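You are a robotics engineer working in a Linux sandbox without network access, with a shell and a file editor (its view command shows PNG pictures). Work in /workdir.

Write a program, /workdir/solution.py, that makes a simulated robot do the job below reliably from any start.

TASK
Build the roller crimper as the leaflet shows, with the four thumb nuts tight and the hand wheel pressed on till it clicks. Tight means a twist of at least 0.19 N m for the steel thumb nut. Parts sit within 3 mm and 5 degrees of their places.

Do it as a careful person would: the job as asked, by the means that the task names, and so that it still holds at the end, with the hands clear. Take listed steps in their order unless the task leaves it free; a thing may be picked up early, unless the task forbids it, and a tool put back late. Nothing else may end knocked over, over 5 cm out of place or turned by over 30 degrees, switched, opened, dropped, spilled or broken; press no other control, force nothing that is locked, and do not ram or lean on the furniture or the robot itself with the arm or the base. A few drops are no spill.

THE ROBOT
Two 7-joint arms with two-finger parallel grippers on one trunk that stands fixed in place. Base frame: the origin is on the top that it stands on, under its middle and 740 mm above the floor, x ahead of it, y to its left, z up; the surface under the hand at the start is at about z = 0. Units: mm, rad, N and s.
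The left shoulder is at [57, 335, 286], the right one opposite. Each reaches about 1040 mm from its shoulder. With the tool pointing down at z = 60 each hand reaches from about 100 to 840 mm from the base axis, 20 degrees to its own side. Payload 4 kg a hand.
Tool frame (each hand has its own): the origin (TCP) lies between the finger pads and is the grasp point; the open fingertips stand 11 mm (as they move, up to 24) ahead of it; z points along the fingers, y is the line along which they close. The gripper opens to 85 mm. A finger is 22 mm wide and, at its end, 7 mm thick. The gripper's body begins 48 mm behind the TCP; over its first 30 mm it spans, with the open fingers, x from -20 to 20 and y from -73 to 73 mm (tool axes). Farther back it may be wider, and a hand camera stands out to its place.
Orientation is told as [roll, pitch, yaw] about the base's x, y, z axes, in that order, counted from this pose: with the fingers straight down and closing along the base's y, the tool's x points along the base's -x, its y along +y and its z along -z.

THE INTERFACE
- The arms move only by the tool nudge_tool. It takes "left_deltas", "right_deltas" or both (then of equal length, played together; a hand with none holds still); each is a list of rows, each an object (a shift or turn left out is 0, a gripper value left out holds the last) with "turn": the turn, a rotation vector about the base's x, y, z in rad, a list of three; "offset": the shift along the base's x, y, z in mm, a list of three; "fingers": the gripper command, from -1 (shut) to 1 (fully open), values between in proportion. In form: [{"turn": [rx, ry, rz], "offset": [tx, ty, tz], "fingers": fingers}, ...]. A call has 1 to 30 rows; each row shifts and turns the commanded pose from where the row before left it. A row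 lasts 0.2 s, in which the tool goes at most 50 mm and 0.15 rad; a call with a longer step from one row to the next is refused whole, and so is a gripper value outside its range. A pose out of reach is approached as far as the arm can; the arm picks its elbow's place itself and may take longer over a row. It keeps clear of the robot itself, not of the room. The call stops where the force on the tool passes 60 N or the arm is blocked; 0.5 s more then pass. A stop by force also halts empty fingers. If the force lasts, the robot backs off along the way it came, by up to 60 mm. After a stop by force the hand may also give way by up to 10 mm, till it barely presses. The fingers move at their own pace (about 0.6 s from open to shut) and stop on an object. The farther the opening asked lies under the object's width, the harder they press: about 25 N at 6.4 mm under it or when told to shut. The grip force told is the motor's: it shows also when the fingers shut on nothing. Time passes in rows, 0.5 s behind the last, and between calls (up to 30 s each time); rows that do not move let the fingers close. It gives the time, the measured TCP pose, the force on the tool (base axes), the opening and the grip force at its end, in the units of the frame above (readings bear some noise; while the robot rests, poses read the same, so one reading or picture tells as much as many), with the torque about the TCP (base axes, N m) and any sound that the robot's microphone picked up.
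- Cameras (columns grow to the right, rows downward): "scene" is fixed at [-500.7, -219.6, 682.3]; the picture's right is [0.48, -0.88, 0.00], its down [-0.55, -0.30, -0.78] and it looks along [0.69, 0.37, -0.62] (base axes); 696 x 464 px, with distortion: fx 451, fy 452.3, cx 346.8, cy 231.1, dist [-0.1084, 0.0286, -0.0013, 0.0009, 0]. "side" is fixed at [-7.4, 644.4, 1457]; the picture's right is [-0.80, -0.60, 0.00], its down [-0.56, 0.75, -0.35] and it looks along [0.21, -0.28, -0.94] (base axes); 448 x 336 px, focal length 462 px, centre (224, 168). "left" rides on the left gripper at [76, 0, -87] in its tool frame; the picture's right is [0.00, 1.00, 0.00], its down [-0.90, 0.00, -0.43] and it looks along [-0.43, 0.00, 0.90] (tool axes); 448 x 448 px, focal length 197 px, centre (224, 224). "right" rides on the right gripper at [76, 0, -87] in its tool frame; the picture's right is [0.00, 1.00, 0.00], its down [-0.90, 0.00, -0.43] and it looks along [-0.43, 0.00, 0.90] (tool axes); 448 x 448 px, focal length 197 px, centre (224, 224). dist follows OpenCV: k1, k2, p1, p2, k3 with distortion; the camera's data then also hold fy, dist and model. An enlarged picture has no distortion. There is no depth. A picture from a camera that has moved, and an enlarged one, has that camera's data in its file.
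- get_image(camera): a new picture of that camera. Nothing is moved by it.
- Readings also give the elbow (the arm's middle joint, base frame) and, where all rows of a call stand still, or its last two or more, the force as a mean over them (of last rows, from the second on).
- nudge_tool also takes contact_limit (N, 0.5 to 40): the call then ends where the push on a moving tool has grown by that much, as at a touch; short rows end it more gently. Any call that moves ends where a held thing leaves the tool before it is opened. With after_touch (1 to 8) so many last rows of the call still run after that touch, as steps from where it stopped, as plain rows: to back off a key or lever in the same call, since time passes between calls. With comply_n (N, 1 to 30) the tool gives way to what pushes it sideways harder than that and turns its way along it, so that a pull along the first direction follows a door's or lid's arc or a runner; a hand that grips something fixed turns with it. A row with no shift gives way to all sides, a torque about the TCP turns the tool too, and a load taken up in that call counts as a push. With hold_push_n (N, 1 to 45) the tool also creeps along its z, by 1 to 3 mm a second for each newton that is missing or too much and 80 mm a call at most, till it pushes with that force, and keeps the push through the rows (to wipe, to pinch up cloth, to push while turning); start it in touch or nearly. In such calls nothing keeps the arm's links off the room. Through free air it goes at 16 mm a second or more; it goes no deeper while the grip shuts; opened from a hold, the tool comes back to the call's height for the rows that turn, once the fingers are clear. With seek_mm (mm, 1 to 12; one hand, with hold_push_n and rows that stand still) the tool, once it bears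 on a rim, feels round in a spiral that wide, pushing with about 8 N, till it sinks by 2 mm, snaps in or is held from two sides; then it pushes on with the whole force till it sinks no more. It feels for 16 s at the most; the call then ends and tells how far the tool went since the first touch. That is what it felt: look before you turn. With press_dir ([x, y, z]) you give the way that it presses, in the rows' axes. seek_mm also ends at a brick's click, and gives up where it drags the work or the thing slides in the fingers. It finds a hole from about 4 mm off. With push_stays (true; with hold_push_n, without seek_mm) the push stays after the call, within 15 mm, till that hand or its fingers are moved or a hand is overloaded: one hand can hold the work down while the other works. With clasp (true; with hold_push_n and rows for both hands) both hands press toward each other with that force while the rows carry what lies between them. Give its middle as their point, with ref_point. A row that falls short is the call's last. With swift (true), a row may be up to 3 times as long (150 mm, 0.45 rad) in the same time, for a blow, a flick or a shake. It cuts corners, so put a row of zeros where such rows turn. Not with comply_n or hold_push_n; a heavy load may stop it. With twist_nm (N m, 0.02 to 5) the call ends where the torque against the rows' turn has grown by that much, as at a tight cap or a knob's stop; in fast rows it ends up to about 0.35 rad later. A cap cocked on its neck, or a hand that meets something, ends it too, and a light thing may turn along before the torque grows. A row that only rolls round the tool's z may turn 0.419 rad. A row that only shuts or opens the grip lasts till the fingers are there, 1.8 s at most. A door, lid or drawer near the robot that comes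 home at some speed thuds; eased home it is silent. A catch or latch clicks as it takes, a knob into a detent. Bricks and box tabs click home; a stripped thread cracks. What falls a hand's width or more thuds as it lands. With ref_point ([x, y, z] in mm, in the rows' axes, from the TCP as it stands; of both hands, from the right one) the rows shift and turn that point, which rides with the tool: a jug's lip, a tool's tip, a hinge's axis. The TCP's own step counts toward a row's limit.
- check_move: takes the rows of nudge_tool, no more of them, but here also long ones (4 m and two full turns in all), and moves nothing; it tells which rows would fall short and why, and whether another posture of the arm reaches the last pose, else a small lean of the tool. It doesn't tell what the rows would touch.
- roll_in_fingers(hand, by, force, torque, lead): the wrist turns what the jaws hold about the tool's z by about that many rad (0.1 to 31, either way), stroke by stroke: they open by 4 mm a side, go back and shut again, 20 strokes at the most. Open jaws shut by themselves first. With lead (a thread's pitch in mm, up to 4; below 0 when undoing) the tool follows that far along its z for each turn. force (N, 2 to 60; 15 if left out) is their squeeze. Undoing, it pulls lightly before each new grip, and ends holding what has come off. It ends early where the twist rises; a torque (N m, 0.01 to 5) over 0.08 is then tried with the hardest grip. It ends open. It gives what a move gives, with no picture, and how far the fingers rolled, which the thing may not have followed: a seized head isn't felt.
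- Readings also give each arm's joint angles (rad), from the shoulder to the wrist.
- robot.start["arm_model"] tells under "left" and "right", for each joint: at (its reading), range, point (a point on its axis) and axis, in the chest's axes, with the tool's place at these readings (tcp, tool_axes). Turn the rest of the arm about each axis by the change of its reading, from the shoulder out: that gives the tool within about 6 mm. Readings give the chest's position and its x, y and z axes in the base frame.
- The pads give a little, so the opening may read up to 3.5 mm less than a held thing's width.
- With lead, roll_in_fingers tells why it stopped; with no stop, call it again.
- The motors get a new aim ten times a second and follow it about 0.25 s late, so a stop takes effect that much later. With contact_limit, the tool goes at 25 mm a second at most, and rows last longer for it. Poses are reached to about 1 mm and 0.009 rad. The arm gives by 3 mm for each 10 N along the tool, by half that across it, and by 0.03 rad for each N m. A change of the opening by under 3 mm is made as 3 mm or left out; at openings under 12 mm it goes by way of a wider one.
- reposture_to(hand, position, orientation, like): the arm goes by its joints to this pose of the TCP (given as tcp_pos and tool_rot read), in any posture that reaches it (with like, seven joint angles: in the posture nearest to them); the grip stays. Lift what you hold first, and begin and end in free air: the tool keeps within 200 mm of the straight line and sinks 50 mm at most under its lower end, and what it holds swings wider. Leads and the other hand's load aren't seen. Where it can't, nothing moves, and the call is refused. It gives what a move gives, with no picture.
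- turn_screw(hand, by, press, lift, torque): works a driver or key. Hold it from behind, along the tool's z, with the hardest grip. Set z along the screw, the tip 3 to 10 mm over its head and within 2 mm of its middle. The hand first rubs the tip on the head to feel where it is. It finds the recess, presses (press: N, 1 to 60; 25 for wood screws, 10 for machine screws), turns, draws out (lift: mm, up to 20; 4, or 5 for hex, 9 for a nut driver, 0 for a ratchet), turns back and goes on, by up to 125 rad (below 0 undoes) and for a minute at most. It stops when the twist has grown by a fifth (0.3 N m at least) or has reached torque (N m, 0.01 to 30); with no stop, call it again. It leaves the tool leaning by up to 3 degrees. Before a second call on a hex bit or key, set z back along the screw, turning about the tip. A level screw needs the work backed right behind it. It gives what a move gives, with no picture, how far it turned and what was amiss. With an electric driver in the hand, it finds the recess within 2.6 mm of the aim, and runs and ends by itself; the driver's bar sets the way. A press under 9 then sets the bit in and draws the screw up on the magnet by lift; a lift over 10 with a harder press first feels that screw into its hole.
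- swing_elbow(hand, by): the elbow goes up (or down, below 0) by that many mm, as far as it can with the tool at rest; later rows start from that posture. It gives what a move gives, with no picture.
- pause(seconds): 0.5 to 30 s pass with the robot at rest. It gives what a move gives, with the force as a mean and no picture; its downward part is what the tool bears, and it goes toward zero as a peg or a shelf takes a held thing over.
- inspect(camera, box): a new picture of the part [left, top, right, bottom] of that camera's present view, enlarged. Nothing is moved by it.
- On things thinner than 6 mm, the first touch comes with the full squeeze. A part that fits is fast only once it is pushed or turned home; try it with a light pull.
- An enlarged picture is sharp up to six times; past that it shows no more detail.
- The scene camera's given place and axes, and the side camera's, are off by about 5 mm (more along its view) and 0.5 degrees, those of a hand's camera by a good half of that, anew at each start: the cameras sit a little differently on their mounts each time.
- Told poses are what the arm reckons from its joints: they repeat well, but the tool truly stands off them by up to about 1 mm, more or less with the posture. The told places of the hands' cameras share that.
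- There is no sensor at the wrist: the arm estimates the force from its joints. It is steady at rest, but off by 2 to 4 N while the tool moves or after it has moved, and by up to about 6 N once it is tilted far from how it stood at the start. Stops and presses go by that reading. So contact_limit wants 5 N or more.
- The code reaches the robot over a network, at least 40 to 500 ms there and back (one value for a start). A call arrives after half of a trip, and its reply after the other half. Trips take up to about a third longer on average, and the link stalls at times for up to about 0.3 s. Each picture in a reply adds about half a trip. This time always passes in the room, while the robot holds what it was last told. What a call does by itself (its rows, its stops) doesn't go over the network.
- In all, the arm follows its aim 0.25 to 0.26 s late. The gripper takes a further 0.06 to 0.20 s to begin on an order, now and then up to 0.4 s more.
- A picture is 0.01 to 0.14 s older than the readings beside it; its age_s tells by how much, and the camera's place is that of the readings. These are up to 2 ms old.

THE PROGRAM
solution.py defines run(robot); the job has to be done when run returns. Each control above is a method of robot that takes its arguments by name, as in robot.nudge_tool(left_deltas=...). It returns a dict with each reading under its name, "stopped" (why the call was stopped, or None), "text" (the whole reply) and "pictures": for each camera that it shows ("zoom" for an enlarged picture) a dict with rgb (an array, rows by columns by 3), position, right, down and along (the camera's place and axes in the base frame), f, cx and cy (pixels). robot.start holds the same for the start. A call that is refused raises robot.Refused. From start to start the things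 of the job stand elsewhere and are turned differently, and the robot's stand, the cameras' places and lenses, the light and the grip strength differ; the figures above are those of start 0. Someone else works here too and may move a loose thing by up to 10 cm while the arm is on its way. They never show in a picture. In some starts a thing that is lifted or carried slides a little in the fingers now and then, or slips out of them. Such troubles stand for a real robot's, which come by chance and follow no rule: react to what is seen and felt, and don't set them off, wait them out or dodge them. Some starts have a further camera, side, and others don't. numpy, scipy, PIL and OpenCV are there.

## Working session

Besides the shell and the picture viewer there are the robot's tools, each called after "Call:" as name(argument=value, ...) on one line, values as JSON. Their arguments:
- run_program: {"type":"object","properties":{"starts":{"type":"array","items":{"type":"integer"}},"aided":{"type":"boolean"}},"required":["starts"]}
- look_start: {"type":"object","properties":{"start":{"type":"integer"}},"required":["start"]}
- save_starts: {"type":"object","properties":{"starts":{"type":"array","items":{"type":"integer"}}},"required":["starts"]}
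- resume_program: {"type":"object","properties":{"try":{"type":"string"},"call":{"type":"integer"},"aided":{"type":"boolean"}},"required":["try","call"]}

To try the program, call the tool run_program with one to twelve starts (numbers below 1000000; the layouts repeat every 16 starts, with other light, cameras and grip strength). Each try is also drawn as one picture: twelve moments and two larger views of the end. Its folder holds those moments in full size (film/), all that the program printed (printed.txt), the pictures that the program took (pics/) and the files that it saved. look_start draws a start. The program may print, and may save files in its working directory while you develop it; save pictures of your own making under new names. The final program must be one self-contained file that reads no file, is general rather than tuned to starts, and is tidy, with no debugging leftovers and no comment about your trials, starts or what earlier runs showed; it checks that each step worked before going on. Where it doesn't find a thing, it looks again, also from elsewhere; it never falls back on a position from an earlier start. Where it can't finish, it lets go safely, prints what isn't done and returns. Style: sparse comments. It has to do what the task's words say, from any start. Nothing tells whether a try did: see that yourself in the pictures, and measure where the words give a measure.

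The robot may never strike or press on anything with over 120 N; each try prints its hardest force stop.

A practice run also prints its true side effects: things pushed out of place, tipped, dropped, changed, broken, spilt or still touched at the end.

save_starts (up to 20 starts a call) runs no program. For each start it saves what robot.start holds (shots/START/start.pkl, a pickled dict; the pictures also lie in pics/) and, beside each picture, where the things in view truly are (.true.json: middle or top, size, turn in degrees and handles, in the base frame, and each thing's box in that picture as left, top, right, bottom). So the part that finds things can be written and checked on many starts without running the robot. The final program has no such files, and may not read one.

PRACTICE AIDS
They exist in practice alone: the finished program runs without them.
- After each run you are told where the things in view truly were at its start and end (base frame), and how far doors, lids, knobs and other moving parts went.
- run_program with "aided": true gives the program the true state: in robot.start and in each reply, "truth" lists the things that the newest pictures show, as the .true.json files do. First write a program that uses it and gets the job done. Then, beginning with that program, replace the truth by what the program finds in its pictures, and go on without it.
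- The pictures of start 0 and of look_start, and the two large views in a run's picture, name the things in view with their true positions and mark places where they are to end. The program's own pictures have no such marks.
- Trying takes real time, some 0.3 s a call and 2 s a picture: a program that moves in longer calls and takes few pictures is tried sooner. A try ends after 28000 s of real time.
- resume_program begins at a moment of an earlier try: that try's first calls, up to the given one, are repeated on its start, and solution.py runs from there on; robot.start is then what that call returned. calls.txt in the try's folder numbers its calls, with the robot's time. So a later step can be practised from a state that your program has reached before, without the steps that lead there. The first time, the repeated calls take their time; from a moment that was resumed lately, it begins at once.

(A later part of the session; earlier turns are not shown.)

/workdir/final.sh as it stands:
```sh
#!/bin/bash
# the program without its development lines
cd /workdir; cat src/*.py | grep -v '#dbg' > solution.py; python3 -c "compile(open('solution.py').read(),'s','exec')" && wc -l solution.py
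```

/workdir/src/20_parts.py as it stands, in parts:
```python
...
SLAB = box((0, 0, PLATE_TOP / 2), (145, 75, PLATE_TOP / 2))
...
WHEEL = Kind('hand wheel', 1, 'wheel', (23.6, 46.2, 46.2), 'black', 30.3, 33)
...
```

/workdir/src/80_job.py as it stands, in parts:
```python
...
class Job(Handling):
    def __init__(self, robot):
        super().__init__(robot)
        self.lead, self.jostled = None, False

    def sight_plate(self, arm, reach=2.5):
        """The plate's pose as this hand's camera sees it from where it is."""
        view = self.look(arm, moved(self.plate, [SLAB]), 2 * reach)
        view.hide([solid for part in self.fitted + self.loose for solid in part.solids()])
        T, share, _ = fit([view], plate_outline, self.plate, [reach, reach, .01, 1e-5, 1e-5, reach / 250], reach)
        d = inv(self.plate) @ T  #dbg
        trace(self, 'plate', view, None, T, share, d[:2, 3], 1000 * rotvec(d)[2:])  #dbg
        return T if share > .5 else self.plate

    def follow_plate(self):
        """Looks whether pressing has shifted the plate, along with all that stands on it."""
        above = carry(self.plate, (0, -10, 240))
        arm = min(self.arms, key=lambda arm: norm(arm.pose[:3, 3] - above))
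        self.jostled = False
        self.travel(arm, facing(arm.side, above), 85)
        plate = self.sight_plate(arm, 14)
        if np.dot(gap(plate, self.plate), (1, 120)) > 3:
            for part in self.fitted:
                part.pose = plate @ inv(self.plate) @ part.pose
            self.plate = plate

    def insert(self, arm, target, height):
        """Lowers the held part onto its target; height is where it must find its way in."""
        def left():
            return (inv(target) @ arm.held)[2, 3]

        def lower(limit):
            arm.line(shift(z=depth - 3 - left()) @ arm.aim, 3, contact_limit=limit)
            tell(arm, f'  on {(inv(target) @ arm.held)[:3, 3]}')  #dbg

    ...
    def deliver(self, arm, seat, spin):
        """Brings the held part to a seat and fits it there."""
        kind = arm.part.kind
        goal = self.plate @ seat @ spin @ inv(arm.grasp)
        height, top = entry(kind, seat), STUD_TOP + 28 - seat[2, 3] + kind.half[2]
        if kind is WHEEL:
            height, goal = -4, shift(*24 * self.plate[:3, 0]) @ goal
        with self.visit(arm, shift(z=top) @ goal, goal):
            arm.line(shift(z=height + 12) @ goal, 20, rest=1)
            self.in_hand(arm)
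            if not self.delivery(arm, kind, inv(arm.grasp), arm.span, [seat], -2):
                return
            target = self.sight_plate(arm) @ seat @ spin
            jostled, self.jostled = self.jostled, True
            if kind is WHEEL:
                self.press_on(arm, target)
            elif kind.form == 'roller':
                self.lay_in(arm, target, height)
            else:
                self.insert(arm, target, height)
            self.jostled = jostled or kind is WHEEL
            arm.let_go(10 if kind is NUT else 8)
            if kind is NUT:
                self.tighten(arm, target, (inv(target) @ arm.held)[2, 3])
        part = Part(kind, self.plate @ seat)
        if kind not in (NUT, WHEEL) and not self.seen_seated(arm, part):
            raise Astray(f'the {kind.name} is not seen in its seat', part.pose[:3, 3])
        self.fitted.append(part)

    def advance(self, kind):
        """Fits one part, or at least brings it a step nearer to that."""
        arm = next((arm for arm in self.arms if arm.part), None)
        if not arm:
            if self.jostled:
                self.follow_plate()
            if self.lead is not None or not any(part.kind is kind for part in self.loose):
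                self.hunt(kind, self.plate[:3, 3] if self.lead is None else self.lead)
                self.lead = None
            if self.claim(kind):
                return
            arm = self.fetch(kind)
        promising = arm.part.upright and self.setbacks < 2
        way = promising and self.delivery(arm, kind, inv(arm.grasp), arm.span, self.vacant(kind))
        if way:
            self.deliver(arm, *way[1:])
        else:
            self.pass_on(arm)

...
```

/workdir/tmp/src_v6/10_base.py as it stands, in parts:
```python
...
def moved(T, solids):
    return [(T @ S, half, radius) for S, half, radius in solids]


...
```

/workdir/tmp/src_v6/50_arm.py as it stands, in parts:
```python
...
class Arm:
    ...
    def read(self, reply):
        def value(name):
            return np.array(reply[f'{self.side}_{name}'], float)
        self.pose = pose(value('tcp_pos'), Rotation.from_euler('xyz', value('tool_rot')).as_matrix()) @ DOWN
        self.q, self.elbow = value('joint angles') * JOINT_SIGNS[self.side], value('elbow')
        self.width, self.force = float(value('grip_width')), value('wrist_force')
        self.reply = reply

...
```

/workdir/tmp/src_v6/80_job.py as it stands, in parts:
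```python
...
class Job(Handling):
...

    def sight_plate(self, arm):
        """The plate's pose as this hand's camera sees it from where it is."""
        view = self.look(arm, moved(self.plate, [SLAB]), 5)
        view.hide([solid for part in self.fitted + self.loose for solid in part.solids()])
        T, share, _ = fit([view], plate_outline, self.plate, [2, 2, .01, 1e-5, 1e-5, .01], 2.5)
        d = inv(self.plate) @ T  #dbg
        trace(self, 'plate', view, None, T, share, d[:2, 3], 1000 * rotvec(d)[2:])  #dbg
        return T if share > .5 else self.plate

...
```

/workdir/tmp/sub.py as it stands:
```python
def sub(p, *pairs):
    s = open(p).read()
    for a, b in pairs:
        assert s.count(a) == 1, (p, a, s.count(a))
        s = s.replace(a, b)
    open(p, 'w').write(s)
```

```bash
cd /workdir && cp -r src tmp/src_v7 && python3 - <<'EOF'
exec(open('tmp/sub.py').read())
s=open('src/80_job.py').read()
i=s.index("    def follow_plate(self):"); j=s.index("    def insert(self, arm, target, height):")
open('src/80_job.py','w').write(s[:i]+s[j:])
sub('src/80_job.py',
("        self.lead, self.jostled = None, False\n","        self.lead = None\n"),
("def sight_plate(self, arm, reach=2.5):","def sight_plate(self, arm):"),
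("moved(self.plate, [SLAB]), 2 * reach)","moved(self.plate, [SLAB]), 5)"),
("[reach, reach, .01, 1e-5, 1e-5, reach / 250], reach)","[2.5, 2.5, .01, 1e-5, 1e-5, .01], 2.5)"),
("            jostled, self.jostled = self.jostled, True\n",""),
("            self.jostled = jostled or kind is WHEEL\n",""),
("            if self.jostled:\n                self.follow_plate()\n",""))
EOF
grep -n -E "jostled|follow_plate" src/*.py; ./final.sh && python3 tmp/undef.py; ./build.sh tmp/dbg.py tmp/x5.py
```

```text
2199 solution.py
undefined {}
unused {'run': 2189, '_': 490}
2292 solution.py
```

Call:
run_program(starts=[208,220,221,222,223,224,225,226,227,228,229,230])

```text
start 208: the program ran to its end; ended at 2183 s after 705 calls; force stops 0; side effects: none; picture: runs/059_start208/film.png
truly, at the start (base frame, mm): lower bearing block middle [84.0, 67.0, 13.0], turned 91.0 degrees; lower bearing block middle [289.0, -310.0, 13.0], turned -86.0 degrees; plain roller middle [482.0, 266.0, 23.0], turned -135.0 degrees; double bearing block middle [210.0, -29.0, 15.0], turned -49.0 degrees; double bearing block middle [181.0, 153.0, 15.0], turned 70.0 degrees; drive roller middle [585.0, 280.0, 23.0], turned -133.0 degrees; bearing cap middle [484.0, 67.0, 14.0], turned 143.0 degrees; bearing cap middle [56.0, -150.0, 14.0], turned -1.0 degrees; spring bush middle [22.0, 163.0, 8.0], turned -7.0 degrees; spring bush middle [37.0, -245.0, 8.0], turned 126.0 degrees; spring bush middle [-53.0, -183.0, 8.0], turned -48.0 degrees; spring bush middle [95.0, -37.0, 8.0], turned -28.0 degrees; feed table middle [475.0, 500.0, 20.0], turned -133.0 degrees; depth stop middle [732.0, 396.0, 26.0], turned 54.0 degrees; steel thumb nut middle [-96.0, 0.0, 7.0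], turned -41.0 degrees; steel thumb nut middle [-72.0, 105.0, 7.0], turned -161.0 degrees
truly, at the end (base frame, mm): lower bearing block middle [453.0, 215.0, 23.0], turned -135.0 degrees; lower bearing block middle [279.0, 42.0, 23.0], turned 45.0 degrees; plain roller middle [365.0, 129.0, 36.0], turned -45.0 degrees; double bearing block middle [279.0, 42.0, 51.0], turned 45.0 degrees; double bearing block middle [452.0, 216.0, 51.0], turned 45.0 degrees; drive roller middle [359.0, 122.0, 66.0], turned 135.0 degrees; bearing cap middle [279.0, 43.0, 80.0], turned -135.0 degrees; bearing cap middle [452.0, 216.0, 80.0], turned 45.0 degrees; spring bush middle [297.0, 25.0, 102.0], turned -4.0 degrees; spring bush middle [262.0, 61.0, 102.0], turned -64.0 degrees; feed table middle [328.0, 167.0, 30.0], turned -135.0 degrees; depth stop middle [398.0, 97.0, 36.0], turned 45.0 degrees; steel thumb nut middle [297.0, 25.0, 117.0], turned 176.0 degrees; steel thumb nut middle [434.0, 233.0, 117.0], turned -129.0 degrees; steel thumb nut middle [262.0, 61.0, 117.0], turned -140.0 degrees; hand wheel middle [256.0, 19.0, 66.0], turned 135.0 degrees
Trying again: the lower bearing block slipped out of the fingers.
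Trying again: the lower bearing block slipped out of the fingers.
Trying again: the lower bearing block slipped out of the fingers.
Trying again: the spring bush slipped out of the fingers.
DONE

start 220: the program ran to its end; ended at 1684 s after 440 calls; force stops 0; side effects: none; picture: runs/059_start220/film.png
truly, at the start (base frame, mm): lower bearing block middle [178.0, 109.0, 13.0], turned 24.0 degrees; lower bearing block middle [469.0, -39.0, 13.0], turned 65.0 degrees; plain roller middle [384.0, 353.0, 23.0], turned -92.0 degrees; double bearing block middle [462.0, -99.0, 15.0], turned -72.0 degrees; double bearing block middle [106.0, -133.0, 15.0], turned 77.0 degrees; drive roller middle [358.0, 405.0, 23.0], turned -90.0 degrees; bearing cap middle [607.0, -235.0, 14.0], turned 93.0 degrees; bearing cap middle [253.0, -207.0, 14.0], turned 140.0 degrees; spring bush middle [361.0, -196.0, 8.0], turned -178.0 degrees; spring bush middle [315.0, -321.0, 8.0], turned -160.0 degrees; spring bush middle [205.0, -283.0, 8.0], turned -130.0 degrees; spring bush middle [272.0, -53.0, 8.0], turned 156.0 degrees; feed table middle [450.0, 501.0, 20.0], turned 14.0 degrees; depth stop middle [261.0, 595.0, 26.0], turned -10.0 degrees; steel thumb nut middle [262.0, -296.0, 7.0], turned -124.0 degrees; steel thumb nut middle [198.0, 3.0, 7.0], turned -11.0 degrees
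truly, at the end (base frame, mm): lower bearing block middle [368.0, 28.0, 23.0], turned -90.0 degrees; lower bearing block middle [368.0, 273.0, 23.0], turned 90.0 degrees; plain roller middle [368.0, 150.0, 36.0], turned -180.0 degrees; double bearing block middle [368.0, 27.0, 51.0], turned -90.0 degrees; double bearing block middle [368.0, 273.0, 51.0], turned 90.0 degrees; drive roller middle [368.0, 140.0, 66.0], turned -180.0 degrees; bearing cap middle [368.0, 28.0, 80.0], turned 90.0 degrees; bearing cap middle [368.0, 272.0, 80.0], turned -90.0 degrees; spring bush middle [393.0, 272.0, 102.0], turned -127.0 degrees; spring bush middle [393.0, 28.0, 102.0], turned -129.0 degrees; spring bush middle [343.0, 272.0, 102.0], turned -119.0 degrees; spring bush middle [343.0, 28.0, 102.0], turned 165.0 degrees; feed table middle [313.0, 150.0, 30.0], turned -90.0 degrees; depth stop middle [412.0, 151.0, 36.0], turned -90.0 degrees; steel thumb nut middle [343.0, 28.0, 117.0], turned -120.0 degrees; steel thumb nut middle [343.0, 272.0, 117.0], turned -51.0 degrees
DONE

start 221: the program ran to its end; ended at 1884 s after 520 calls; force stops 0; side effects: none; picture: runs/059_start221/film.png
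truly, at the start (base frame, mm): lower bearing block middle [165.0, 293.0, 13.0], turned 150.0 degrees; lower bearing block middle [233.0, 5.0, 13.0], turned -114.0 degrees; plain roller middle [333.0, 414.0, 23.0], turned -90.0 degrees; double bearing block middle [247.0, -178.0, 15.0], turned -146.0 degrees; double bearing block middle [181.0, 91.0, 15.0], turned -116.0 degrees; drive roller middle [249.0, 491.0, 23.0], turned -97.0 degrees; bearing cap middle [15.0, -109.0, 14.0], turned 58.0 degrees; bearing cap middle [95.0, -145.0, 14.0], turned -43.0 degrees; spring bush middle [367.0, -91.0, 8.0], turned 33.0 degrees; spring bush middle [353.0, -47.0, 8.0], turned -68.0 degrees; spring bush middle [421.0, 54.0, 8.0], turned 144.0 degrees; spring bush middle [382.0, -299.0, 8.0], turned 34.0 degrees; feed table middle [175.0, 572.0, 20.0], turned 178.0 degrees; depth stop middle [440.0, 626.0, 26.0], turned 161.0 degrees; steel thumb nut middle [414.0, -226.0, 7.0], turned -179.0 degrees; steel thumb nut middle [360.0, 1.0, 7.0], turned 117.0 degrees
truly, at the end (base frame, mm): lower bearing block middle [317.0, 323.0, 23.0], turned -90.0 degrees; lower bearing block middle [317.0, 78.0, 23.0], turned -90.0 degrees; plain roller middle [317.0, 200.0, 36.0], turned 180.0 degrees; double bearing block middle [317.0, 78.0, 51.0], turned -90.0 degrees; double bearing block middle [317.0, 323.0, 51.0], turned -90.0 degrees; drive roller middle [317.0, 190.0, 66.0], turned -180.0 degrees; bearing cap middle [317.0, 78.0, 80.0], turned 90.0 degrees; bearing cap middle [316.0, 323.0, 80.0], turned -90.0 degrees; spring bush middle [342.0, 322.0, 102.0], turned 83.0 degrees; spring bush middle [342.0, 79.0, 102.0], turned -57.0 degrees; spring bush middle [292.0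, 78.0, 102.0], turned 154.0 degrees; spring bush middle [292.0, 323.0, 102.0], turned -28.0 degrees; feed table middle [263.0, 199.0, 30.0], turned 90.0 degrees; depth stop middle [362.0, 200.0, 36.0], turned 90.0 degrees; steel thumb nut middle [342.0, 322.0, 117.0], turned -155.0 degrees; steel thumb nut middle [342.0, 78.0, 117.0], turned 106.0 degrees
Trying again: the lower bearing block slipped out of the fingers.
Trying again: the spring bush slipped out of the fingers.
DONE

start 222: the program ran to its end; ended at 1712 s after 474 calls; force stops 0; side effects: none; picture: runs/059_start222/film.png
truly, at the start (base frame, mm): lower bearing block middle [478.0, -264.0, 13.0], turned 94.0 degrees; lower bearing block middle [240.0, 184.0, 13.0], turned 102.0 degrees; plain roller middle [362.0, 361.0, 23.0], turned -91.0 degrees; double bearing block middle [399.0, -373.0, 15.0], turned 138.0 degrees; double bearing block middle [430.0, -200.0, 15.0], turned -81.0 degrees; drive roller middle [397.0, 425.0, 23.0], turned -88.0 degrees; bearing cap middle [533.0, -182.0, 14.0], turned -141.0 degrees; bearing cap middle [80.0, -220.0, 14.0], turned -2.0 degrees; spring bush middle [490.0, -91.0, 8.0], turned 90.0 degrees; spring bush middle [194.0, 119.0, 8.0], turned -30.0 degrees; spring bush middle [484.0, 222.0, 8.0], turned -18.0 degrees; spring bush middle [373.0, -112.0, 8.0], turned 121.0 degrees; feed table middle [394.0, 504.0, 20.0], turned -2.0 degrees; depth stop middle [219.0, 583.0, 26.0], turned 72.0 degrees; steel thumb nut middle [367.0, -38.0, 7.0], turned 104.0 degrees; steel thumb nut middle [316.0, -113.0, 7.0], turned 41.0 degrees
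truly, at the end (base frame, mm): lower bearing block middle [368.0, 27.0, 23.0], turned 90.0 degrees; lower bearing block middle [366.0, 273.0, 23.0], turned 90.0 degrees; plain roller middle [367.0, 148.0, 36.0], turned -180.0 degrees; double bearing block middle [366.0, 273.0, 51.0], turned 90.0 degrees; double bearing block middle [367.0, 27.0, 51.0], turned -90.0 degrees; drive roller middle [367.0, 141.0, 66.0], turned -180.0 degrees; bearing cap middle [366.0, 272.0, 80.0], turned -90.0 degrees; bearing cap middle [368.0, 29.0, 80.0], turned -90.0 degrees; spring bush middle [391.0, 272.0, 102.0], turned 121.0 degrees; spring bush middle [341.0, 272.0, 102.0], turned -41.0 degrees; spring bush middle [342.0, 28.0, 102.0], turned -28.0 degrees; spring bush middle [392.0, 28.0, 102.0], turned 132.0 degrees; feed table middle [313.0, 149.0, 30.0], turned -90.0 degrees; depth stop middle [412.0, 150.0, 36.0], turned -90.0 degrees; steel thumb nut middle [341.0, 272.0, 117.0], turned 149.0 degrees; steel thumb nut middle [391.0, 272.0, 117.0], turned 70.0 degrees
Trying again: the feed table slipped out of the fingers.
Trying again: the feed table slipped out of the fingers.
DONE

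start 223: the program ran to its end; ended at 1779 s after 472 calls; force stops 0; side effects: none; picture: runs/059_start223/film.png
truly, at the start (base frame, mm): lower bearing block middle [424.0, -125.0, 13.0], turned -82.0 degrees; lower bearing block middle [633.0, -90.0, 13.0], turned -93.0 degrees; plain roller middle [333.0, 334.0, 23.0], turned -91.0 degrees; double bearing block middle [516.0, -120.0, 15.0], turned 53.0 degrees; double bearing block middle [221.0, 154.0, 15.0], turned 2.0 degrees; drive roller middle [449.0, 439.0, 23.0], turned -89.0 degrees; bearing cap middle [431.0, -43.0, 14.0], turned -44.0 degrees; bearing cap middle [374.0, -303.0, 14.0], turned -104.0 degrees; spring bush middle [273.0, -33.0, 8.0], turned 166.0 degrees; spring bush middle [449.0, -202.0, 8.0], turned 74.0 degrees; spring bush middle [488.0, -29.0, 8.0], turned 165.0 degrees; spring bush middle [491.0, 77.0, 8.0], turned 159.0 degrees; feed table middle [380.0, 506.0, 20.0], turned 3.0 degrees; depth stop middle [473.0, 572.0, 26.0], turned 6.0 degrees; steel thumb nut middle [272.0, -167.0, 7.0], turned 37.0 degrees; steel thumb nut middle [138.0, 107.0, 7.0], turned -8.0 degrees
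truly, at the end (base frame, mm): lower bearing block middle [368.0, 27.0, 23.0], turned -90.0 degrees; lower bearing block middle [367.0, 272.0, 23.0], turned 90.0 degrees; plain roller middle [367.0, 150.0, 36.0], turned 0.0 degrees; double bearing block middle [367.0, 272.0, 51.0], turned 90.0 degrees; double bearing block middle [367.0, 27.0, 51.0], turned -90.0 degrees; drive roller middle [367.0, 140.0, 66.0], turned -180.0 degrees; bearing cap middle [367.0, 28.0, 80.0], turned -90.0 degrees; bearing cap middle [368.0, 272.0, 80.0], turned -91.0 degrees; spring bush middle [393.0, 272.0, 102.0], turned -144.0 degrees; spring bush middle [343.0, 272.0, 102.0], turned 125.0 degrees; spring bush middle [392.0, 28.0, 102.0], turned 173.0 degrees; spring bush middle [342.0, 28.0, 102.0], turned 168.0 degrees; feed table middle [313.0, 151.0, 30.0], turned -90.0 degrees; depth stop middle [413.0, 150.0, 36.0], turned -90.0 degrees; steel thumb nut middle [393.0, 272.0, 117.0], turned 61.0 degrees; steel thumb nut middle [343.0, 272.0, 117.0], turned -42.0 degrees
Trying again: the lower bearing block could not be picked up where it lay.
DONE

start 224: the program ran to its end; ended at 1943 s after 528 calls; force stops 0; side effects: none; picture: runs/059_start224/film.png
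truly, at the start (base frame, mm): lower bearing block middle [84.0, 67.0, 13.0], turned 91.0 degrees; lower bearing block middle [289.0, -310.0, 13.0], turned -86.0 degrees; plain roller middle [482.0, 266.0, 23.0], turned -135.0 degrees; double bearing block middle [210.0, -29.0, 15.0], turned -49.0 degrees; double bearing block middle [181.0, 153.0, 15.0], turned 70.0 degrees; drive roller middle [585.0, 280.0, 23.0], turned -133.0 degrees; bearing cap middle [484.0, 67.0, 14.0], turned 143.0 degrees; bearing cap middle [56.0, -150.0, 14.0], turned -1.0 degrees; spring bush middle [22.0, 163.0, 8.0], turned -7.0 degrees; spring bush middle [37.0, -245.0, 8.0], turned 126.0 degrees; spring bush middle [-53.0, -183.0, 8.0], turned -48.0 degrees; feed table middle [475.0, 500.0, 20.0], turned -133.0 degrees; depth stop middle [732.0, 396.0, 26.0], turned 54.0 degrees; steel thumb nut middle [-96.0, 0.0, 7.0], turned -41.0 degrees; steel thumb nut middle [-72.0, 105.0, 7.0], turned -161.0 degrees; steel thumb nut middle [300.0, -176.0, 7.0], turned -148.0 degrees
truly, at the end (base frame, mm): lower bearing block middle [453.0, 215.0, 23.0], turned 45.0 degrees; lower bearing block middle [280.0, 42.0, 23.0], turned 45.0 degrees; plain roller middle [366.0, 129.0, 36.0], turned -45.0 degrees; double bearing block middle [280.0, 42.0, 51.0], turned 45.0 degrees; double bearing block middle [453.0, 215.0, 51.0], turned 45.0 degrees; drive roller middle [358.0, 121.0, 66.0], turned 135.0 degrees; bearing cap middle [280.0, 43.0, 80.0], turned -135.0 degrees; bearing cap middle [453.0, 215.0, 80.0], turned 44.0 degrees; spring bush middle [470.0, 198.0, 102.0], turned -121.0 degrees; spring bush middle [435.0, 233.0, 102.0], turned 53.0 degrees; spring bush middle [297.0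, 25.0, 102.0], turned 37.0 degrees; spring bush middle [262.0, 60.0, 102.0], turned 41.0 degrees; feed table middle [328.0, 167.0, 30.0], turned -135.0 degrees; depth stop middle [398.0, 97.0, 36.0], turned 45.0 degrees; steel thumb nut middle [470.0, 197.0, 117.0], turned -26.0 degrees; steel thumb nut middle [298.0, 25.0, 117.0], turned -104.0 degrees
Trying again: the lower bearing block could not be picked up where it lay.
Trying again: the thumb nut could not be picked up where it lay.
DONE

start 225: the program ran to its end; ended at 1710 s after 424 calls; force stops 0; side effects: none; picture: runs/059_start225/film.png
truly, at the start (base frame, mm): lower bearing block middle [493.0, 192.0, 13.0], turned -171.0 degrees; lower bearing block middle [487.0, -26.0, 13.0], turned -2.0 degrees; plain roller middle [364.0, 346.0, 23.0], turned -86.0 degrees; double bearing block middle [160.0, -135.0, 15.0], turned 165.0 degrees; double bearing block middle [173.0, 96.0, 15.0], turned 105.0 degrees; drive roller middle [432.0, 420.0, 23.0], turned -87.0 degrees; bearing cap middle [95.0, -236.0, 14.0], turned 163.0 degrees; bearing cap middle [412.0, -176.0, 14.0], turned 1.0 degrees; spring bush middle [410.0, -81.0, 8.0], turned 32.0 degrees; spring bush middle [221.0, -267.0, 8.0], turned 122.0 degrees; spring bush middle [491.0, 61.0, 8.0], turned 50.0 degrees; spring bush middle [508.0, -356.0, 8.0], turned 9.0 degrees; feed table middle [349.0, 525.0, 20.0], turned 179.0 degrees; depth stop middle [487.0, 658.0, 26.0], turned 18.0 degrees; steel thumb nut middle [310.0, -255.0, 7.0], turned 159.0 degrees; steel thumb nut middle [432.0, -382.0, 7.0], turned -37.0 degrees
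truly, at the end (base frame, mm): lower bearing block middle [368.0, 273.0, 23.0], turned 90.0 degrees; lower bearing block middle [368.0, 28.0, 23.0], turned -90.0 degrees; plain roller middle [368.0, 150.0, 36.0], turned -180.0 degrees; double bearing block middle [368.0, 273.0, 51.0], turned -90.0 degrees; double bearing block middle [368.0, 27.0, 51.0], turned 90.0 degrees; drive roller middle [368.0, 140.0, 66.0], turned -180.0 degrees; bearing cap middle [368.0, 28.0, 80.0], turned 90.0 degrees; bearing cap middle [368.0, 272.0, 80.0], turned 89.0 degrees; spring bush middle [393.0, 273.0, 102.0], turned 61.0 degrees; spring bush middle [343.0, 28.0, 102.0], turned 154.0 degrees; spring bush middle [393.0, 29.0, 102.0], turned 38.0 degrees; spring bush middle [343.0, 272.0, 102.0], turned 80.0 degrees; feed table middle [314.0, 151.0, 30.0], turned 90.0 degrees; depth stop middle [413.0, 151.0, 36.0], turned -90.0 degrees; steel thumb nut middle [393.0, 272.0, 117.0], turned -170.0 degrees; steel thumb nut middle [343.0, 28.0, 117.0], turned 12.0 degrees
DONE

start 226: the program ran to its end; ended at 1666 s after 436 calls; force stops 0; side effects: none; picture: runs/059_start226/film.png
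truly, at the start (base frame, mm): lower bearing block middle [180.0, -86.0, 13.0], turned -49.0 degrees; lower bearing block middle [494.0, -191.0, 13.0], turned -61.0 degrees; plain roller middle [296.0, 334.0, 23.0], turned -86.0 degrees; double bearing block middle [242.0, -327.0, 15.0], turned 70.0 degrees; double bearing block middle [486.0, -20.0, 15.0], turned -151.0 degrees; drive roller middle [380.0, 420.0, 23.0], turned -87.0 degrees; bearing cap middle [352.0, -284.0, 14.0], turned 62.0 degrees; bearing cap middle [543.0, -265.0, 14.0], turned -32.0 degrees; spring bush middle [437.0, -122.0, 8.0], turned -145.0 degrees; spring bush middle [230.0, 49.0, 8.0], turned 64.0 degrees; spring bush middle [484.0, -134.0, 8.0], turned -153.0 degrees; spring bush middle [196.0, -177.0, 8.0], turned 37.0 degrees; feed table middle [366.0, 491.0, 20.0], turned -1.0 degrees; depth stop middle [383.0, 648.0, 26.0], turned -70.0 degrees; steel thumb nut middle [111.0, -170.0, 7.0], turned 0.0 degrees; steel thumb nut middle [246.0, -103.0, 7.0], turned 30.0 degrees
truly, at the end (base frame, mm): lower bearing block middle [366.0, 273.0, 23.0], turned 90.0 degrees; lower bearing block middle [367.0, 28.0, 23.0], turned -90.0 degrees; plain roller middle [367.0, 151.0, 36.0], turned 0.0 degrees; double bearing block middle [367.0, 28.0, 51.0], turned 90.0 degrees; double bearing block middle [366.0, 273.0, 51.0], turned -90.0 degrees; drive roller middle [367.0, 139.0, 66.0], turned -180.0 degrees; bearing cap middle [366.0, 272.0, 80.0], turned 90.0 degrees; bearing cap middle [368.0, 28.0, 80.0], turned -90.0 degrees; spring bush middle [341.0, 272.0, 102.0], turned -114.0 degrees; spring bush middle [391.0, 272.0, 102.0], turned 114.0 degrees; spring bush middle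 [392.0, 28.0, 102.0], turned -144.0 degrees; spring bush middle [342.0, 28.0, 102.0], turned 68.0 degrees; feed table middle [313.0, 149.0, 30.0], turned -89.0 degrees; depth stop middle [412.0, 151.0, 36.0], turned 90.0 degrees; steel thumb nut middle [341.0, 272.0, 117.0], turned -34.0 degrees; steel thumb nut middle [391.0, 272.0, 117.0], turned 67.0 degrees
DONE

start 227: the program ran to its end; ended at 2022 s after 517 calls; force stops 0; side effects: none; picture: runs/059_start227/film.png
truly, at the start (base frame, mm): lower bearing block middle [163.0, -280.0, 13.0], turned 25.0 degrees; lower bearing block middle [113.0, -30.0, 13.0], turned -93.0 degrees; plain roller middle [266.0, 344.0, 23.0], turned -98.0 degrees; double bearing block middle [105.0, 144.0, 15.0], turned -138.0 degrees; double bearing block middle [386.0, -286.0, 15.0], turned -32.0 degrees; drive roller middle [318.0, 417.0, 23.0], turned -93.0 degrees; bearing cap middle [133.0, -181.0, 14.0], turned -69.0 degrees; bearing cap middle [544.0, -116.0, 14.0], turned -123.0 degrees; spring bush middle [291.0, -79.0, 8.0], turned 105.0 degrees; spring bush middle [245.0, -69.0, 8.0], turned -33.0 degrees; spring bush middle [60.0, -260.0, 8.0], turned -76.0 degrees; spring bush middle [460.0, -164.0, 8.0], turned 16.0 degrees; feed table middle [211.0, 633.0, 20.0], turned -177.0 degrees; depth stop middle [113.0, 496.0, 26.0], turned -2.0 degrees; steel thumb nut middle [36.0, -177.0, 7.0], turned 112.0 degrees; steel thumb nut middle [342.0, -65.0, 7.0], turned -98.0 degrees
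truly, at the end (base frame, mm): lower bearing block middle [268.0, 273.0, 23.0], turned -90.0 degrees; lower bearing block middle [268.0, 28.0, 23.0], turned -90.0 degrees; plain roller middle [268.0, 150.0, 36.0], turned 180.0 degrees; double bearing block middle [268.0, 273.0, 51.0], turned 90.0 degrees; double bearing block middle [267.0, 28.0, 51.0], turned -90.0 degrees; drive roller middle [268.0, 140.0, 66.0], turned 180.0 degrees; bearing cap middle [268.0, 28.0, 80.0], turned 90.0 degrees; bearing cap middle [269.0, 272.0, 80.0], turned -91.0 degrees; spring bush middle [293.0, 28.0, 102.0], turned 115.0 degrees; spring bush middle [243.0, 272.0, 102.0], turned -1.0 degrees; spring bush middle [243.0, 28.0, 102.0], turned 9.0 degrees; feed table middle [214.0, 150.0, 30.0], turned 90.0 degrees; depth stop middle [313.0, 150.0, 36.0], turned -90.0 degrees; steel thumb nut middle [293.0, 272.0, 117.0], turned -111.0 degrees; steel thumb nut middle [293.0, 28.0, 117.0], turned -116.0 degrees; steel thumb nut middle [243.0, 28.0, 117.0], turned -128.0 degrees
Trying again: the bearing cap could not be picked up where it lay.
DONE

start 228: the program ran to its end; ended at 1821 s after 458 calls; force stops 0; side effects: none; picture: runs/059_start228/film.png
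truly, at the start (base frame, mm): lower bearing block middle [132.0, -208.0, 13.0], turned -21.0 degrees; lower bearing block middle [196.0, 63.0, 13.0], turned 57.0 degrees; plain roller middle [377.0, 340.0, 23.0], turned -90.0 degrees; double bearing block middle [548.0, -314.0, 15.0], turned 39.0 degrees; double bearing block middle [582.0, -186.0, 15.0], turned -47.0 degrees; drive roller middle [422.0, 434.0, 23.0], turned -88.0 degrees; bearing cap middle [483.0, -231.0, 14.0], turned -178.0 degrees; bearing cap middle [189.0, -59.0, 14.0], turned 50.0 degrees; spring bush middle [496.0, 106.0, 8.0], turned -47.0 degrees; spring bush middle [345.0, -154.0, 8.0], turned 69.0 degrees; spring bush middle [165.0, -306.0, 8.0], turned -150.0 degrees; spring bush middle [299.0, -96.0, 8.0], turned 161.0 degrees; feed table middle [368.0, 492.0, 20.0], turned 0.0 degrees; depth stop middle [351.0, 598.0, 26.0], turned -18.0 degrees; steel thumb nut middle [376.0, -43.0, 7.0], turned -153.0 degrees; steel thumb nut middle [243.0, -147.0, 7.0], turned 136.0 degrees
truly, at the end (base frame, mm): lower bearing block middle [367.0, 273.0, 23.0], turned 90.0 degrees; lower bearing block middle [368.0, 28.0, 23.0], turned -90.0 degrees; plain roller middle [367.0, 150.0, 36.0], turned -180.0 degrees; double bearing block middle [367.0, 273.0, 51.0], turned 90.0 degrees; double bearing block middle [367.0, 28.0, 51.0], turned -90.0 degrees; drive roller middle [367.0, 141.0, 66.0], turned -180.0 degrees; bearing cap middle [367.0, 28.0, 80.0], turned 90.0 degrees; bearing cap middle [367.0, 273.0, 80.0], turned 90.0 degrees; spring bush middle [343.0, 29.0, 102.0], turned -37.0 degrees; spring bush middle [392.0, 29.0, 102.0], turned 80.0 degrees; spring bush middle [341.0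, 272.0, 102.0], turned -140.0 degrees; spring bush middle [391.0, 272.0, 102.0], turned -149.0 degrees; feed table middle [313.0, 150.0, 30.0], turned -90.0 degrees; depth stop middle [412.0, 150.0, 36.0], turned -90.0 degrees; steel thumb nut middle [392.0, 28.0, 117.0], turned -164.0 degrees; steel thumb nut middle [342.0, 28.0, 117.0], turned 118.0 degrees
DONE

start 229: the program ran to its end; ended at 2063 s after 579 calls; force stops 0; side effects: none; picture: runs/059_start229/film.png
truly, at the start (base frame, mm): lower bearing block middle [379.0, -390.0, 13.0], turned 11.0 degrees; lower bearing block middle [334.0, -283.0, 13.0], turned 160.0 degrees; plain roller middle [372.0, 334.0, 23.0], turned -93.0 degrees; double bearing block middle [206.0, -332.0, 15.0], turned -83.0 degrees; double bearing block middle [514.0, -276.0, 15.0], turned 68.0 degrees; drive roller middle [364.0, 437.0, 23.0], turned -91.0 degrees; bearing cap middle [212.0, -92.0, 14.0], turned -96.0 degrees; bearing cap middle [637.0, -128.0, 14.0], turned -29.0 degrees; spring bush middle [487.0, 93.0, 8.0], turned 14.0 degrees; spring bush middle [426.0, -98.0, 8.0], turned -167.0 degrees; spring bush middle [461.0, -72.0, 8.0], turned 76.0 degrees; spring bush middle [248.0, -226.0, 8.0], turned 108.0 degrees; feed table middle [368.0, 492.0, 20.0], turned 0.0 degrees; depth stop middle [392.0, 624.0, 26.0], turned 114.0 degrees; steel thumb nut middle [240.0, 54.0, 7.0], turned 174.0 degrees; steel thumb nut middle [370.0, -149.0, 7.0], turned 148.0 degrees
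truly, at the end (base frame, mm): lower bearing block middle [368.0, 28.0, 23.0], turned 90.0 degrees; lower bearing block middle [367.0, 273.0, 23.0], turned -90.0 degrees; plain roller middle [367.0, 150.0, 36.0], turned -180.0 degrees; double bearing block middle [367.0, 273.0, 51.0], turned -90.0 degrees; double bearing block middle [367.0, 27.0, 51.0], turned 90.0 degrees; drive roller middle [368.0, 139.0, 66.0], turned 180.0 degrees; bearing cap middle [368.0, 28.0, 80.0], turned -90.0 degrees; bearing cap middle [368.0, 272.0, 80.0], turned -90.0 degrees; spring bush middle [343.0, 28.0, 102.0], turned 30.0 degrees; spring bush middle [393.0, 28.0, 102.0], turned 165.0 degrees; feed table middle [313.0, 150.0, 30.0], turned -90.0 degrees; depth stop middle [413.0, 150.0, 36.0], turned -90.0 degrees; steel thumb nut middle [393.0, 272.0, 117.0], turned -161.0 degrees; steel thumb nut middle [393.0, 28.0, 117.0], turned 133.0 degrees; steel thumb nut middle [343.0, 272.0, 117.0], turned 107.0 degrees; steel thumb nut middle [343.0, 28.0, 117.0], turned -165.0 degrees
Trying again: the double bearing block could not be picked up where it lay.
Trying again: the bearing cap slipped out of the fingers.
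DONE

start 230: the program ran to its end; ended at 1865 s after 527 calls; force stops 0; side effects: none; picture: runs/059_start230/film.png
truly, at the start (base frame, mm): lower bearing block middle [92.0, 139.0, 13.0], turned -82.0 degrees; lower bearing block middle [185.0, 238.0, 13.0], turned 39.0 degrees; plain roller middle [479.0, 305.0, 23.0], turned -137.0 degrees; double bearing block middle [106.0, -172.0, 15.0], turned 96.0 degrees; double bearing block middle [158.0, -44.0, 15.0], turned 130.0 degrees; drive roller middle [597.0, 274.0, 23.0], turned -139.0 degrees; bearing cap middle [-118.0, -45.0, 14.0], turned 31.0 degrees; bearing cap middle [301.0, -257.0, 14.0], turned 67.0 degrees; spring bush middle [275.0, -31.0, 8.0], turned -99.0 degrees; spring bush middle [252.0, -288.0, 8.0], turned -41.0 degrees; spring bush middle [255.0, -199.0, 8.0], turned -140.0 degrees; spring bush middle [372.0, -19.0, 8.0], turned -81.0 degrees; feed table middle [591.0, 371.0, 20.0], turned -42.0 degrees; depth stop middle [724.0, 399.0, 26.0], turned -107.0 degrees; steel thumb nut middle [4.0, 173.0, 7.0], turned 156.0 degrees; steel thumb nut middle [83.0, -92.0, 7.0], turned -174.0 degrees
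truly, at the end (base frame, mm): lower bearing block middle [279.0, 42.0, 23.0], turned 45.0 degrees; lower bearing block middle [453.0, 215.0, 23.0], turned -135.0 degrees; plain roller middle [366.0, 129.0, 36.0], turned -45.0 degrees; double bearing block middle [453.0, 216.0, 51.0], turned 45.0 degrees; double bearing block middle [280.0, 42.0, 51.0], turned -135.0 degrees; drive roller middle [358.0, 121.0, 66.0], turned 135.0 degrees; bearing cap middle [453.0, 215.0, 80.0], turned -135.0 degrees; bearing cap middle [280.0, 43.0, 80.0], turned 45.0 degrees; spring bush middle [297.0, 25.0, 102.0], turned -17.0 degrees; spring bush middle [262.0, 61.0, 102.0], turned -37.0 degrees; feed table middle [329.0, 167.0, 30.0], turned 45.0 degrees; depth stop middle [398.0, 96.0, 36.0], turned -135.0 degrees; steel thumb nut middle [470.0, 197.0, 117.0], turned 13.0 degrees; steel thumb nut middle [262.0, 60.0, 117.0], turned 147.0 degrees; steel thumb nut middle [297.0, 25.0, 117.0], turned -153.0 degrees; steel thumb nut middle [435.0, 233.0, 117.0], turned -159.0 degrees
Trying again: the lower bearing block slipped out of the fingers.
Trying again: the spring bush could not be picked up where it lay.
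Trying again: the thumb nut slipped out of the fingers.
DONE
```

View /workdir/runs/059_start208/film.png

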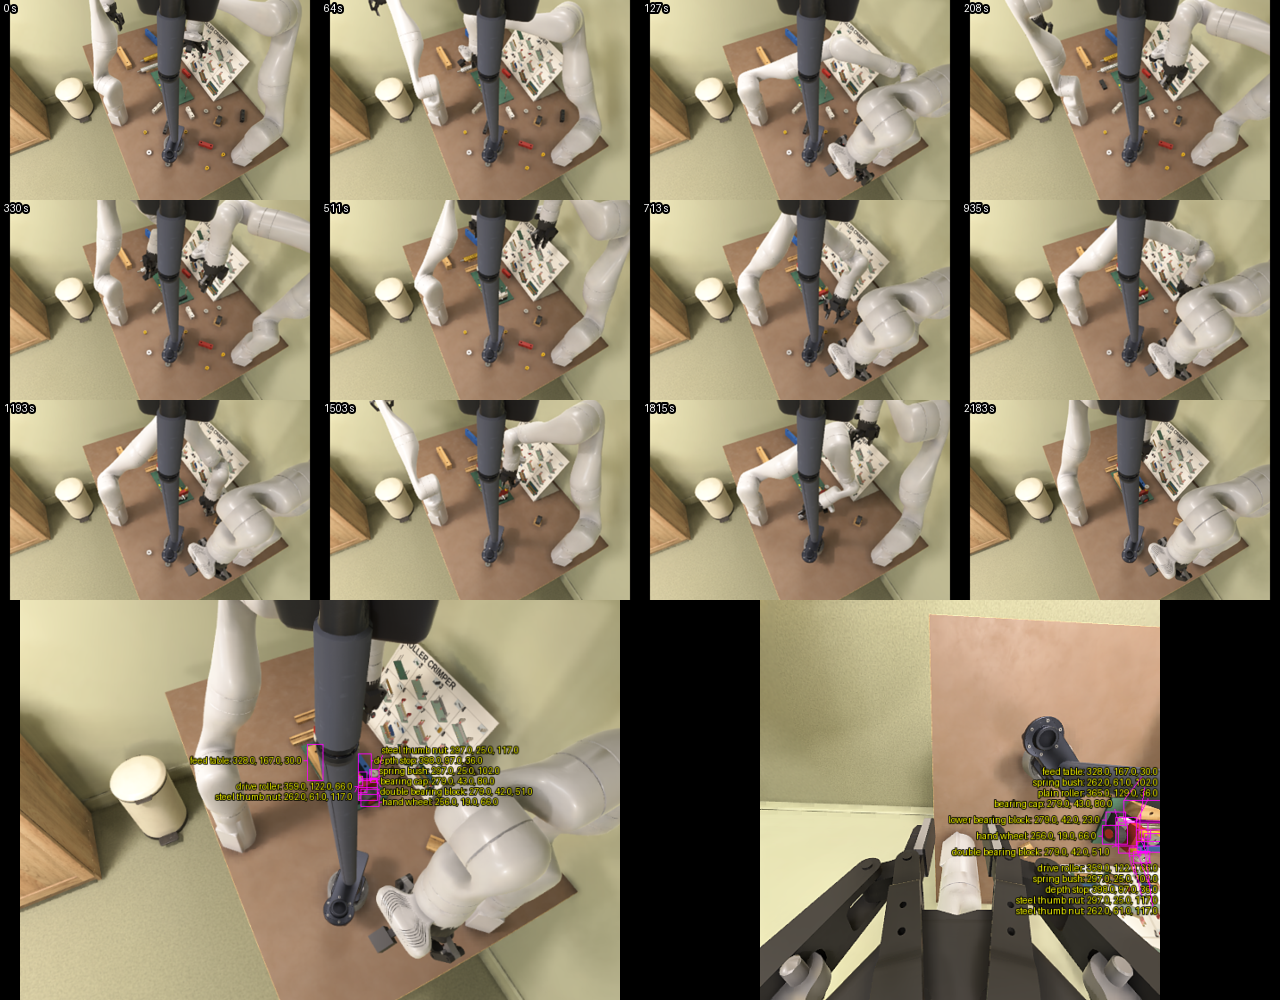

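```bash
cd /workdir; for d in runs/059*; do echo "== $d: $(grep -c Trying $d/log.txt) retries; $(grep -c 'held up' $d/log.txt) held up; $(grep -E 'press [0-9]+' $d/log.txt | tail -1 | cut -c1-40) $(grep -E 'heard' $d/log.txt | sed -e 's/.*heard/heard/' | cut -c1-50 | sort | uniq -c | tr '\n' ';')"; done
```

```text
== runs/059_start208: 5 retries; 0 held up;    press 19 [-1.91 -1.06  0.59] 2122.9 e       1 heard: snap'];      2 heard: thud'];
== runs/059_start220: 0 retries; 0 held up;    press 19 [-1.31 -0.85  1.87] 1595.5 e       1 heard: snap'];
== runs/059_start221: 2 retries; 0 held up;    press 15 [-3.37  0.39 -0.63] 1827.0 e       1 heard: snap'];      1 heard: thud'];
== runs/059_start222: 2 retries; 0 held up;    press 19 [-1.72 -0.6   1.65] 1540.4 e       1 heard: snap'];
== runs/059_start223: 1 retries; 0 held up;    press 19 [-1.1  -0.23  1.27] 1707.4 e       1 heard: snap'];
== runs/059_start224: 2 retries; 0 held up;    press 19 [ 0.01 -0.54  0.61] 1880.6 e       1 heard: snap'];
== runs/059_start225: 0 retries; 0 held up;    press 22 [-1.58 -0.6   1.57] 1631.1 e       1 heard: snap'];
== runs/059_start226: 0 retries; 0 held up;    press 22 [-0.66 -0.84  1.67] 1581.1 e       1 heard: snap'];
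== runs/059_start227: 1 retries; 0 held up;    press 15 [-0.97 -0.68  0.99] 1913.7 e       1 heard: snap'];
== runs/059_start228: 0 retries; 0 held up;    press 19 [-2.58  0.12  1.3 ] 1757.1 e       1 heard: snap'];
== runs/059_start229: 2 retries; 0 held up;    press 19 [-2.37  0.23  1.57] 1977.0 e       1 heard: snap'];
== runs/059_start230: 3 retries; 2 held up;    press 19 [-0.49  1.04  0.58] 1785.8 e       1 heard: snap'];      2 heard: thud'];
```

```bash
cd /workdir && grep -n -B4 -A6 'held up' runs/059_start230/log.txt | cut -c1-330 | head -40; grep -n -E "Trying|Looking|unwind" runs/059*/log.txt | cut -c1-170
```

```text
125-Trying again: the spring bush could not be picked up where it lay.
126-## spring bush call 228 t 484.6
127-   overview 56 [[318.0, -215.0]]
128-   wide 57 [ 318.03 -214.82    9.  ] 0.95
129:held up [-1.18  0.9  -0.38  1.16  0.47  1.41  0.36] [-1.39  0.89  0.    1.14  0.23  1.4   0.63] [ 231.1 -176.1  127. ] [ 222.4  -176.81  124.48]
130-   why 491.3 err [0. 0. 0.] [-0.  0. -0.] z 127.0 F [-1.1 -1.1 -0.7] w 85.3  
131:Looking from elsewhere: the left arm was held up on its way.
132-   wide 58 [ 318.03 -214.82    9.  ] 1.95
133-   examine 59 spring bush 0.85 [0.82 0.92 0.92] [ 318.12 -214.9     8.03] [-0. -0.  1.] 
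134-   examine 60 spring bush 0.85 [0.82 0.92 0.92] [ 318.12 -214.9     8.03] [-0. -0.  1.] 
135-plan spring bush right [372. -22.   8.] 0.11 0.0 30.0 lift True [ 0.  0. 19.]
136-   fitted 61 0.84 0.89 [-0.04  2.94  0.  ]
137-   shut 527.3 err [-0.2  0.3 -0.5] [ 0. -0.  2.] z 26.8 F [0.4 0.4 2. ] w 16.0  
runs/059_start208/log.txt:27:Trying again: the lower bearing block slipped out of the fingers.
runs/059_start208/log.txt:40:Trying again: the lower bearing block slipped out of the fingers.
runs/059_start208/log.txt:59:Trying again: the lower bearing block slipped out of the fingers.
runs/059_start208/log.txt:207:Trying again: the spring bush slipped out of the fingers.
runs/059_start208/log.txt:296:Trying again: the thumb nut could not be picked up where it lay.
runs/059_start221/log.txt:10:unwind right [ 1.41 -0.17 -0.95  1.84 -0.15  1.41  0.18]
runs/059_start221/log.txt:31:Trying again: the lower bearing block slipped out of the fingers.
runs/059_start221/log.txt:177:Trying again: the spring bush slipped out of the fingers.
runs/059_start221/log.txt:242:unwind left [ 1.8   0.13 -1.89  1.79  0.13  1.4  -0.11]
runs/059_start222/log.txt:200:Trying again: the feed table slipped out of the fingers.
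runs/059_start222/log.txt:219:Trying again: the feed table slipped out of the fingers.
runs/059_start223/log.txt:29:Trying again: the lower bearing block could not be picked up where it lay.
runs/059_start224/log.txt:28:Trying again: the lower bearing block could not be picked up where it lay.
runs/059_start224/log.txt:122:unwind right [ 0.88 -0.07  0.56  1.81  0.04  1.39 -0.07]
runs/059_start224/log.txt:188:unwind left [ 0.62  0.09 -2.15  1.8   0.07  1.38 -0.04]
runs/059_start224/log.txt:189:unwind left [ 0.88  0.15 -1.9   1.8   0.14  1.4  -0.16]
runs/059_start224/log.txt:190:unwind left [ 1.25  0.3  -1.85  1.8   0.28  1.43 -0.36]
runs/059_start224/log.txt:202:Trying again: the thumb nut could not be picked up where it lay.
runs/059_start227/log.txt:87:unwind left [ 0.34 -0.08 -0.84  1.8  -0.07  1.39  0.12]
runs/059_start227/log.txt:90:Trying again: the bearing cap could not be picked up where it lay.
runs/059_start227/log.txt:216:unwind left [ 0.82 -0.1  -0.99  1.8  -0.08  1.4   0.14]
runs/059_start228/log.txt:104:unwind left [-0.9  -0.2   1.01  1.84  0.17  1.41 -0.22]
runs/059_start229/log.txt:52:Trying again: the double bearing block could not be picked up where it lay.
runs/059_start229/log.txt:69:unwind left [-2.27 -0.46  1.13  1.84  0.42  1.52 -0.6 ]
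runs/059_start229/log.txt:122:Trying again: the bearing cap slipped out of the fingers.
runs/059_start230/log.txt:26:Trying again: the lower bearing block slipped out of the fingers.
runs/059_start230/log.txt:104:unwind right [ 0.86 -0.07  0.57  1.81  0.04  1.39 -0.08]
runs/059_start230/log.txt:125:Trying again: the spring bush could not be picked up where it lay.
runs/059_start230/log.txt:131:Looking from elsewhere: the left arm was held up on its way.
runs/059_start230/log.txt:186:Trying again: the thumb nut slipped out of the fingers.
```

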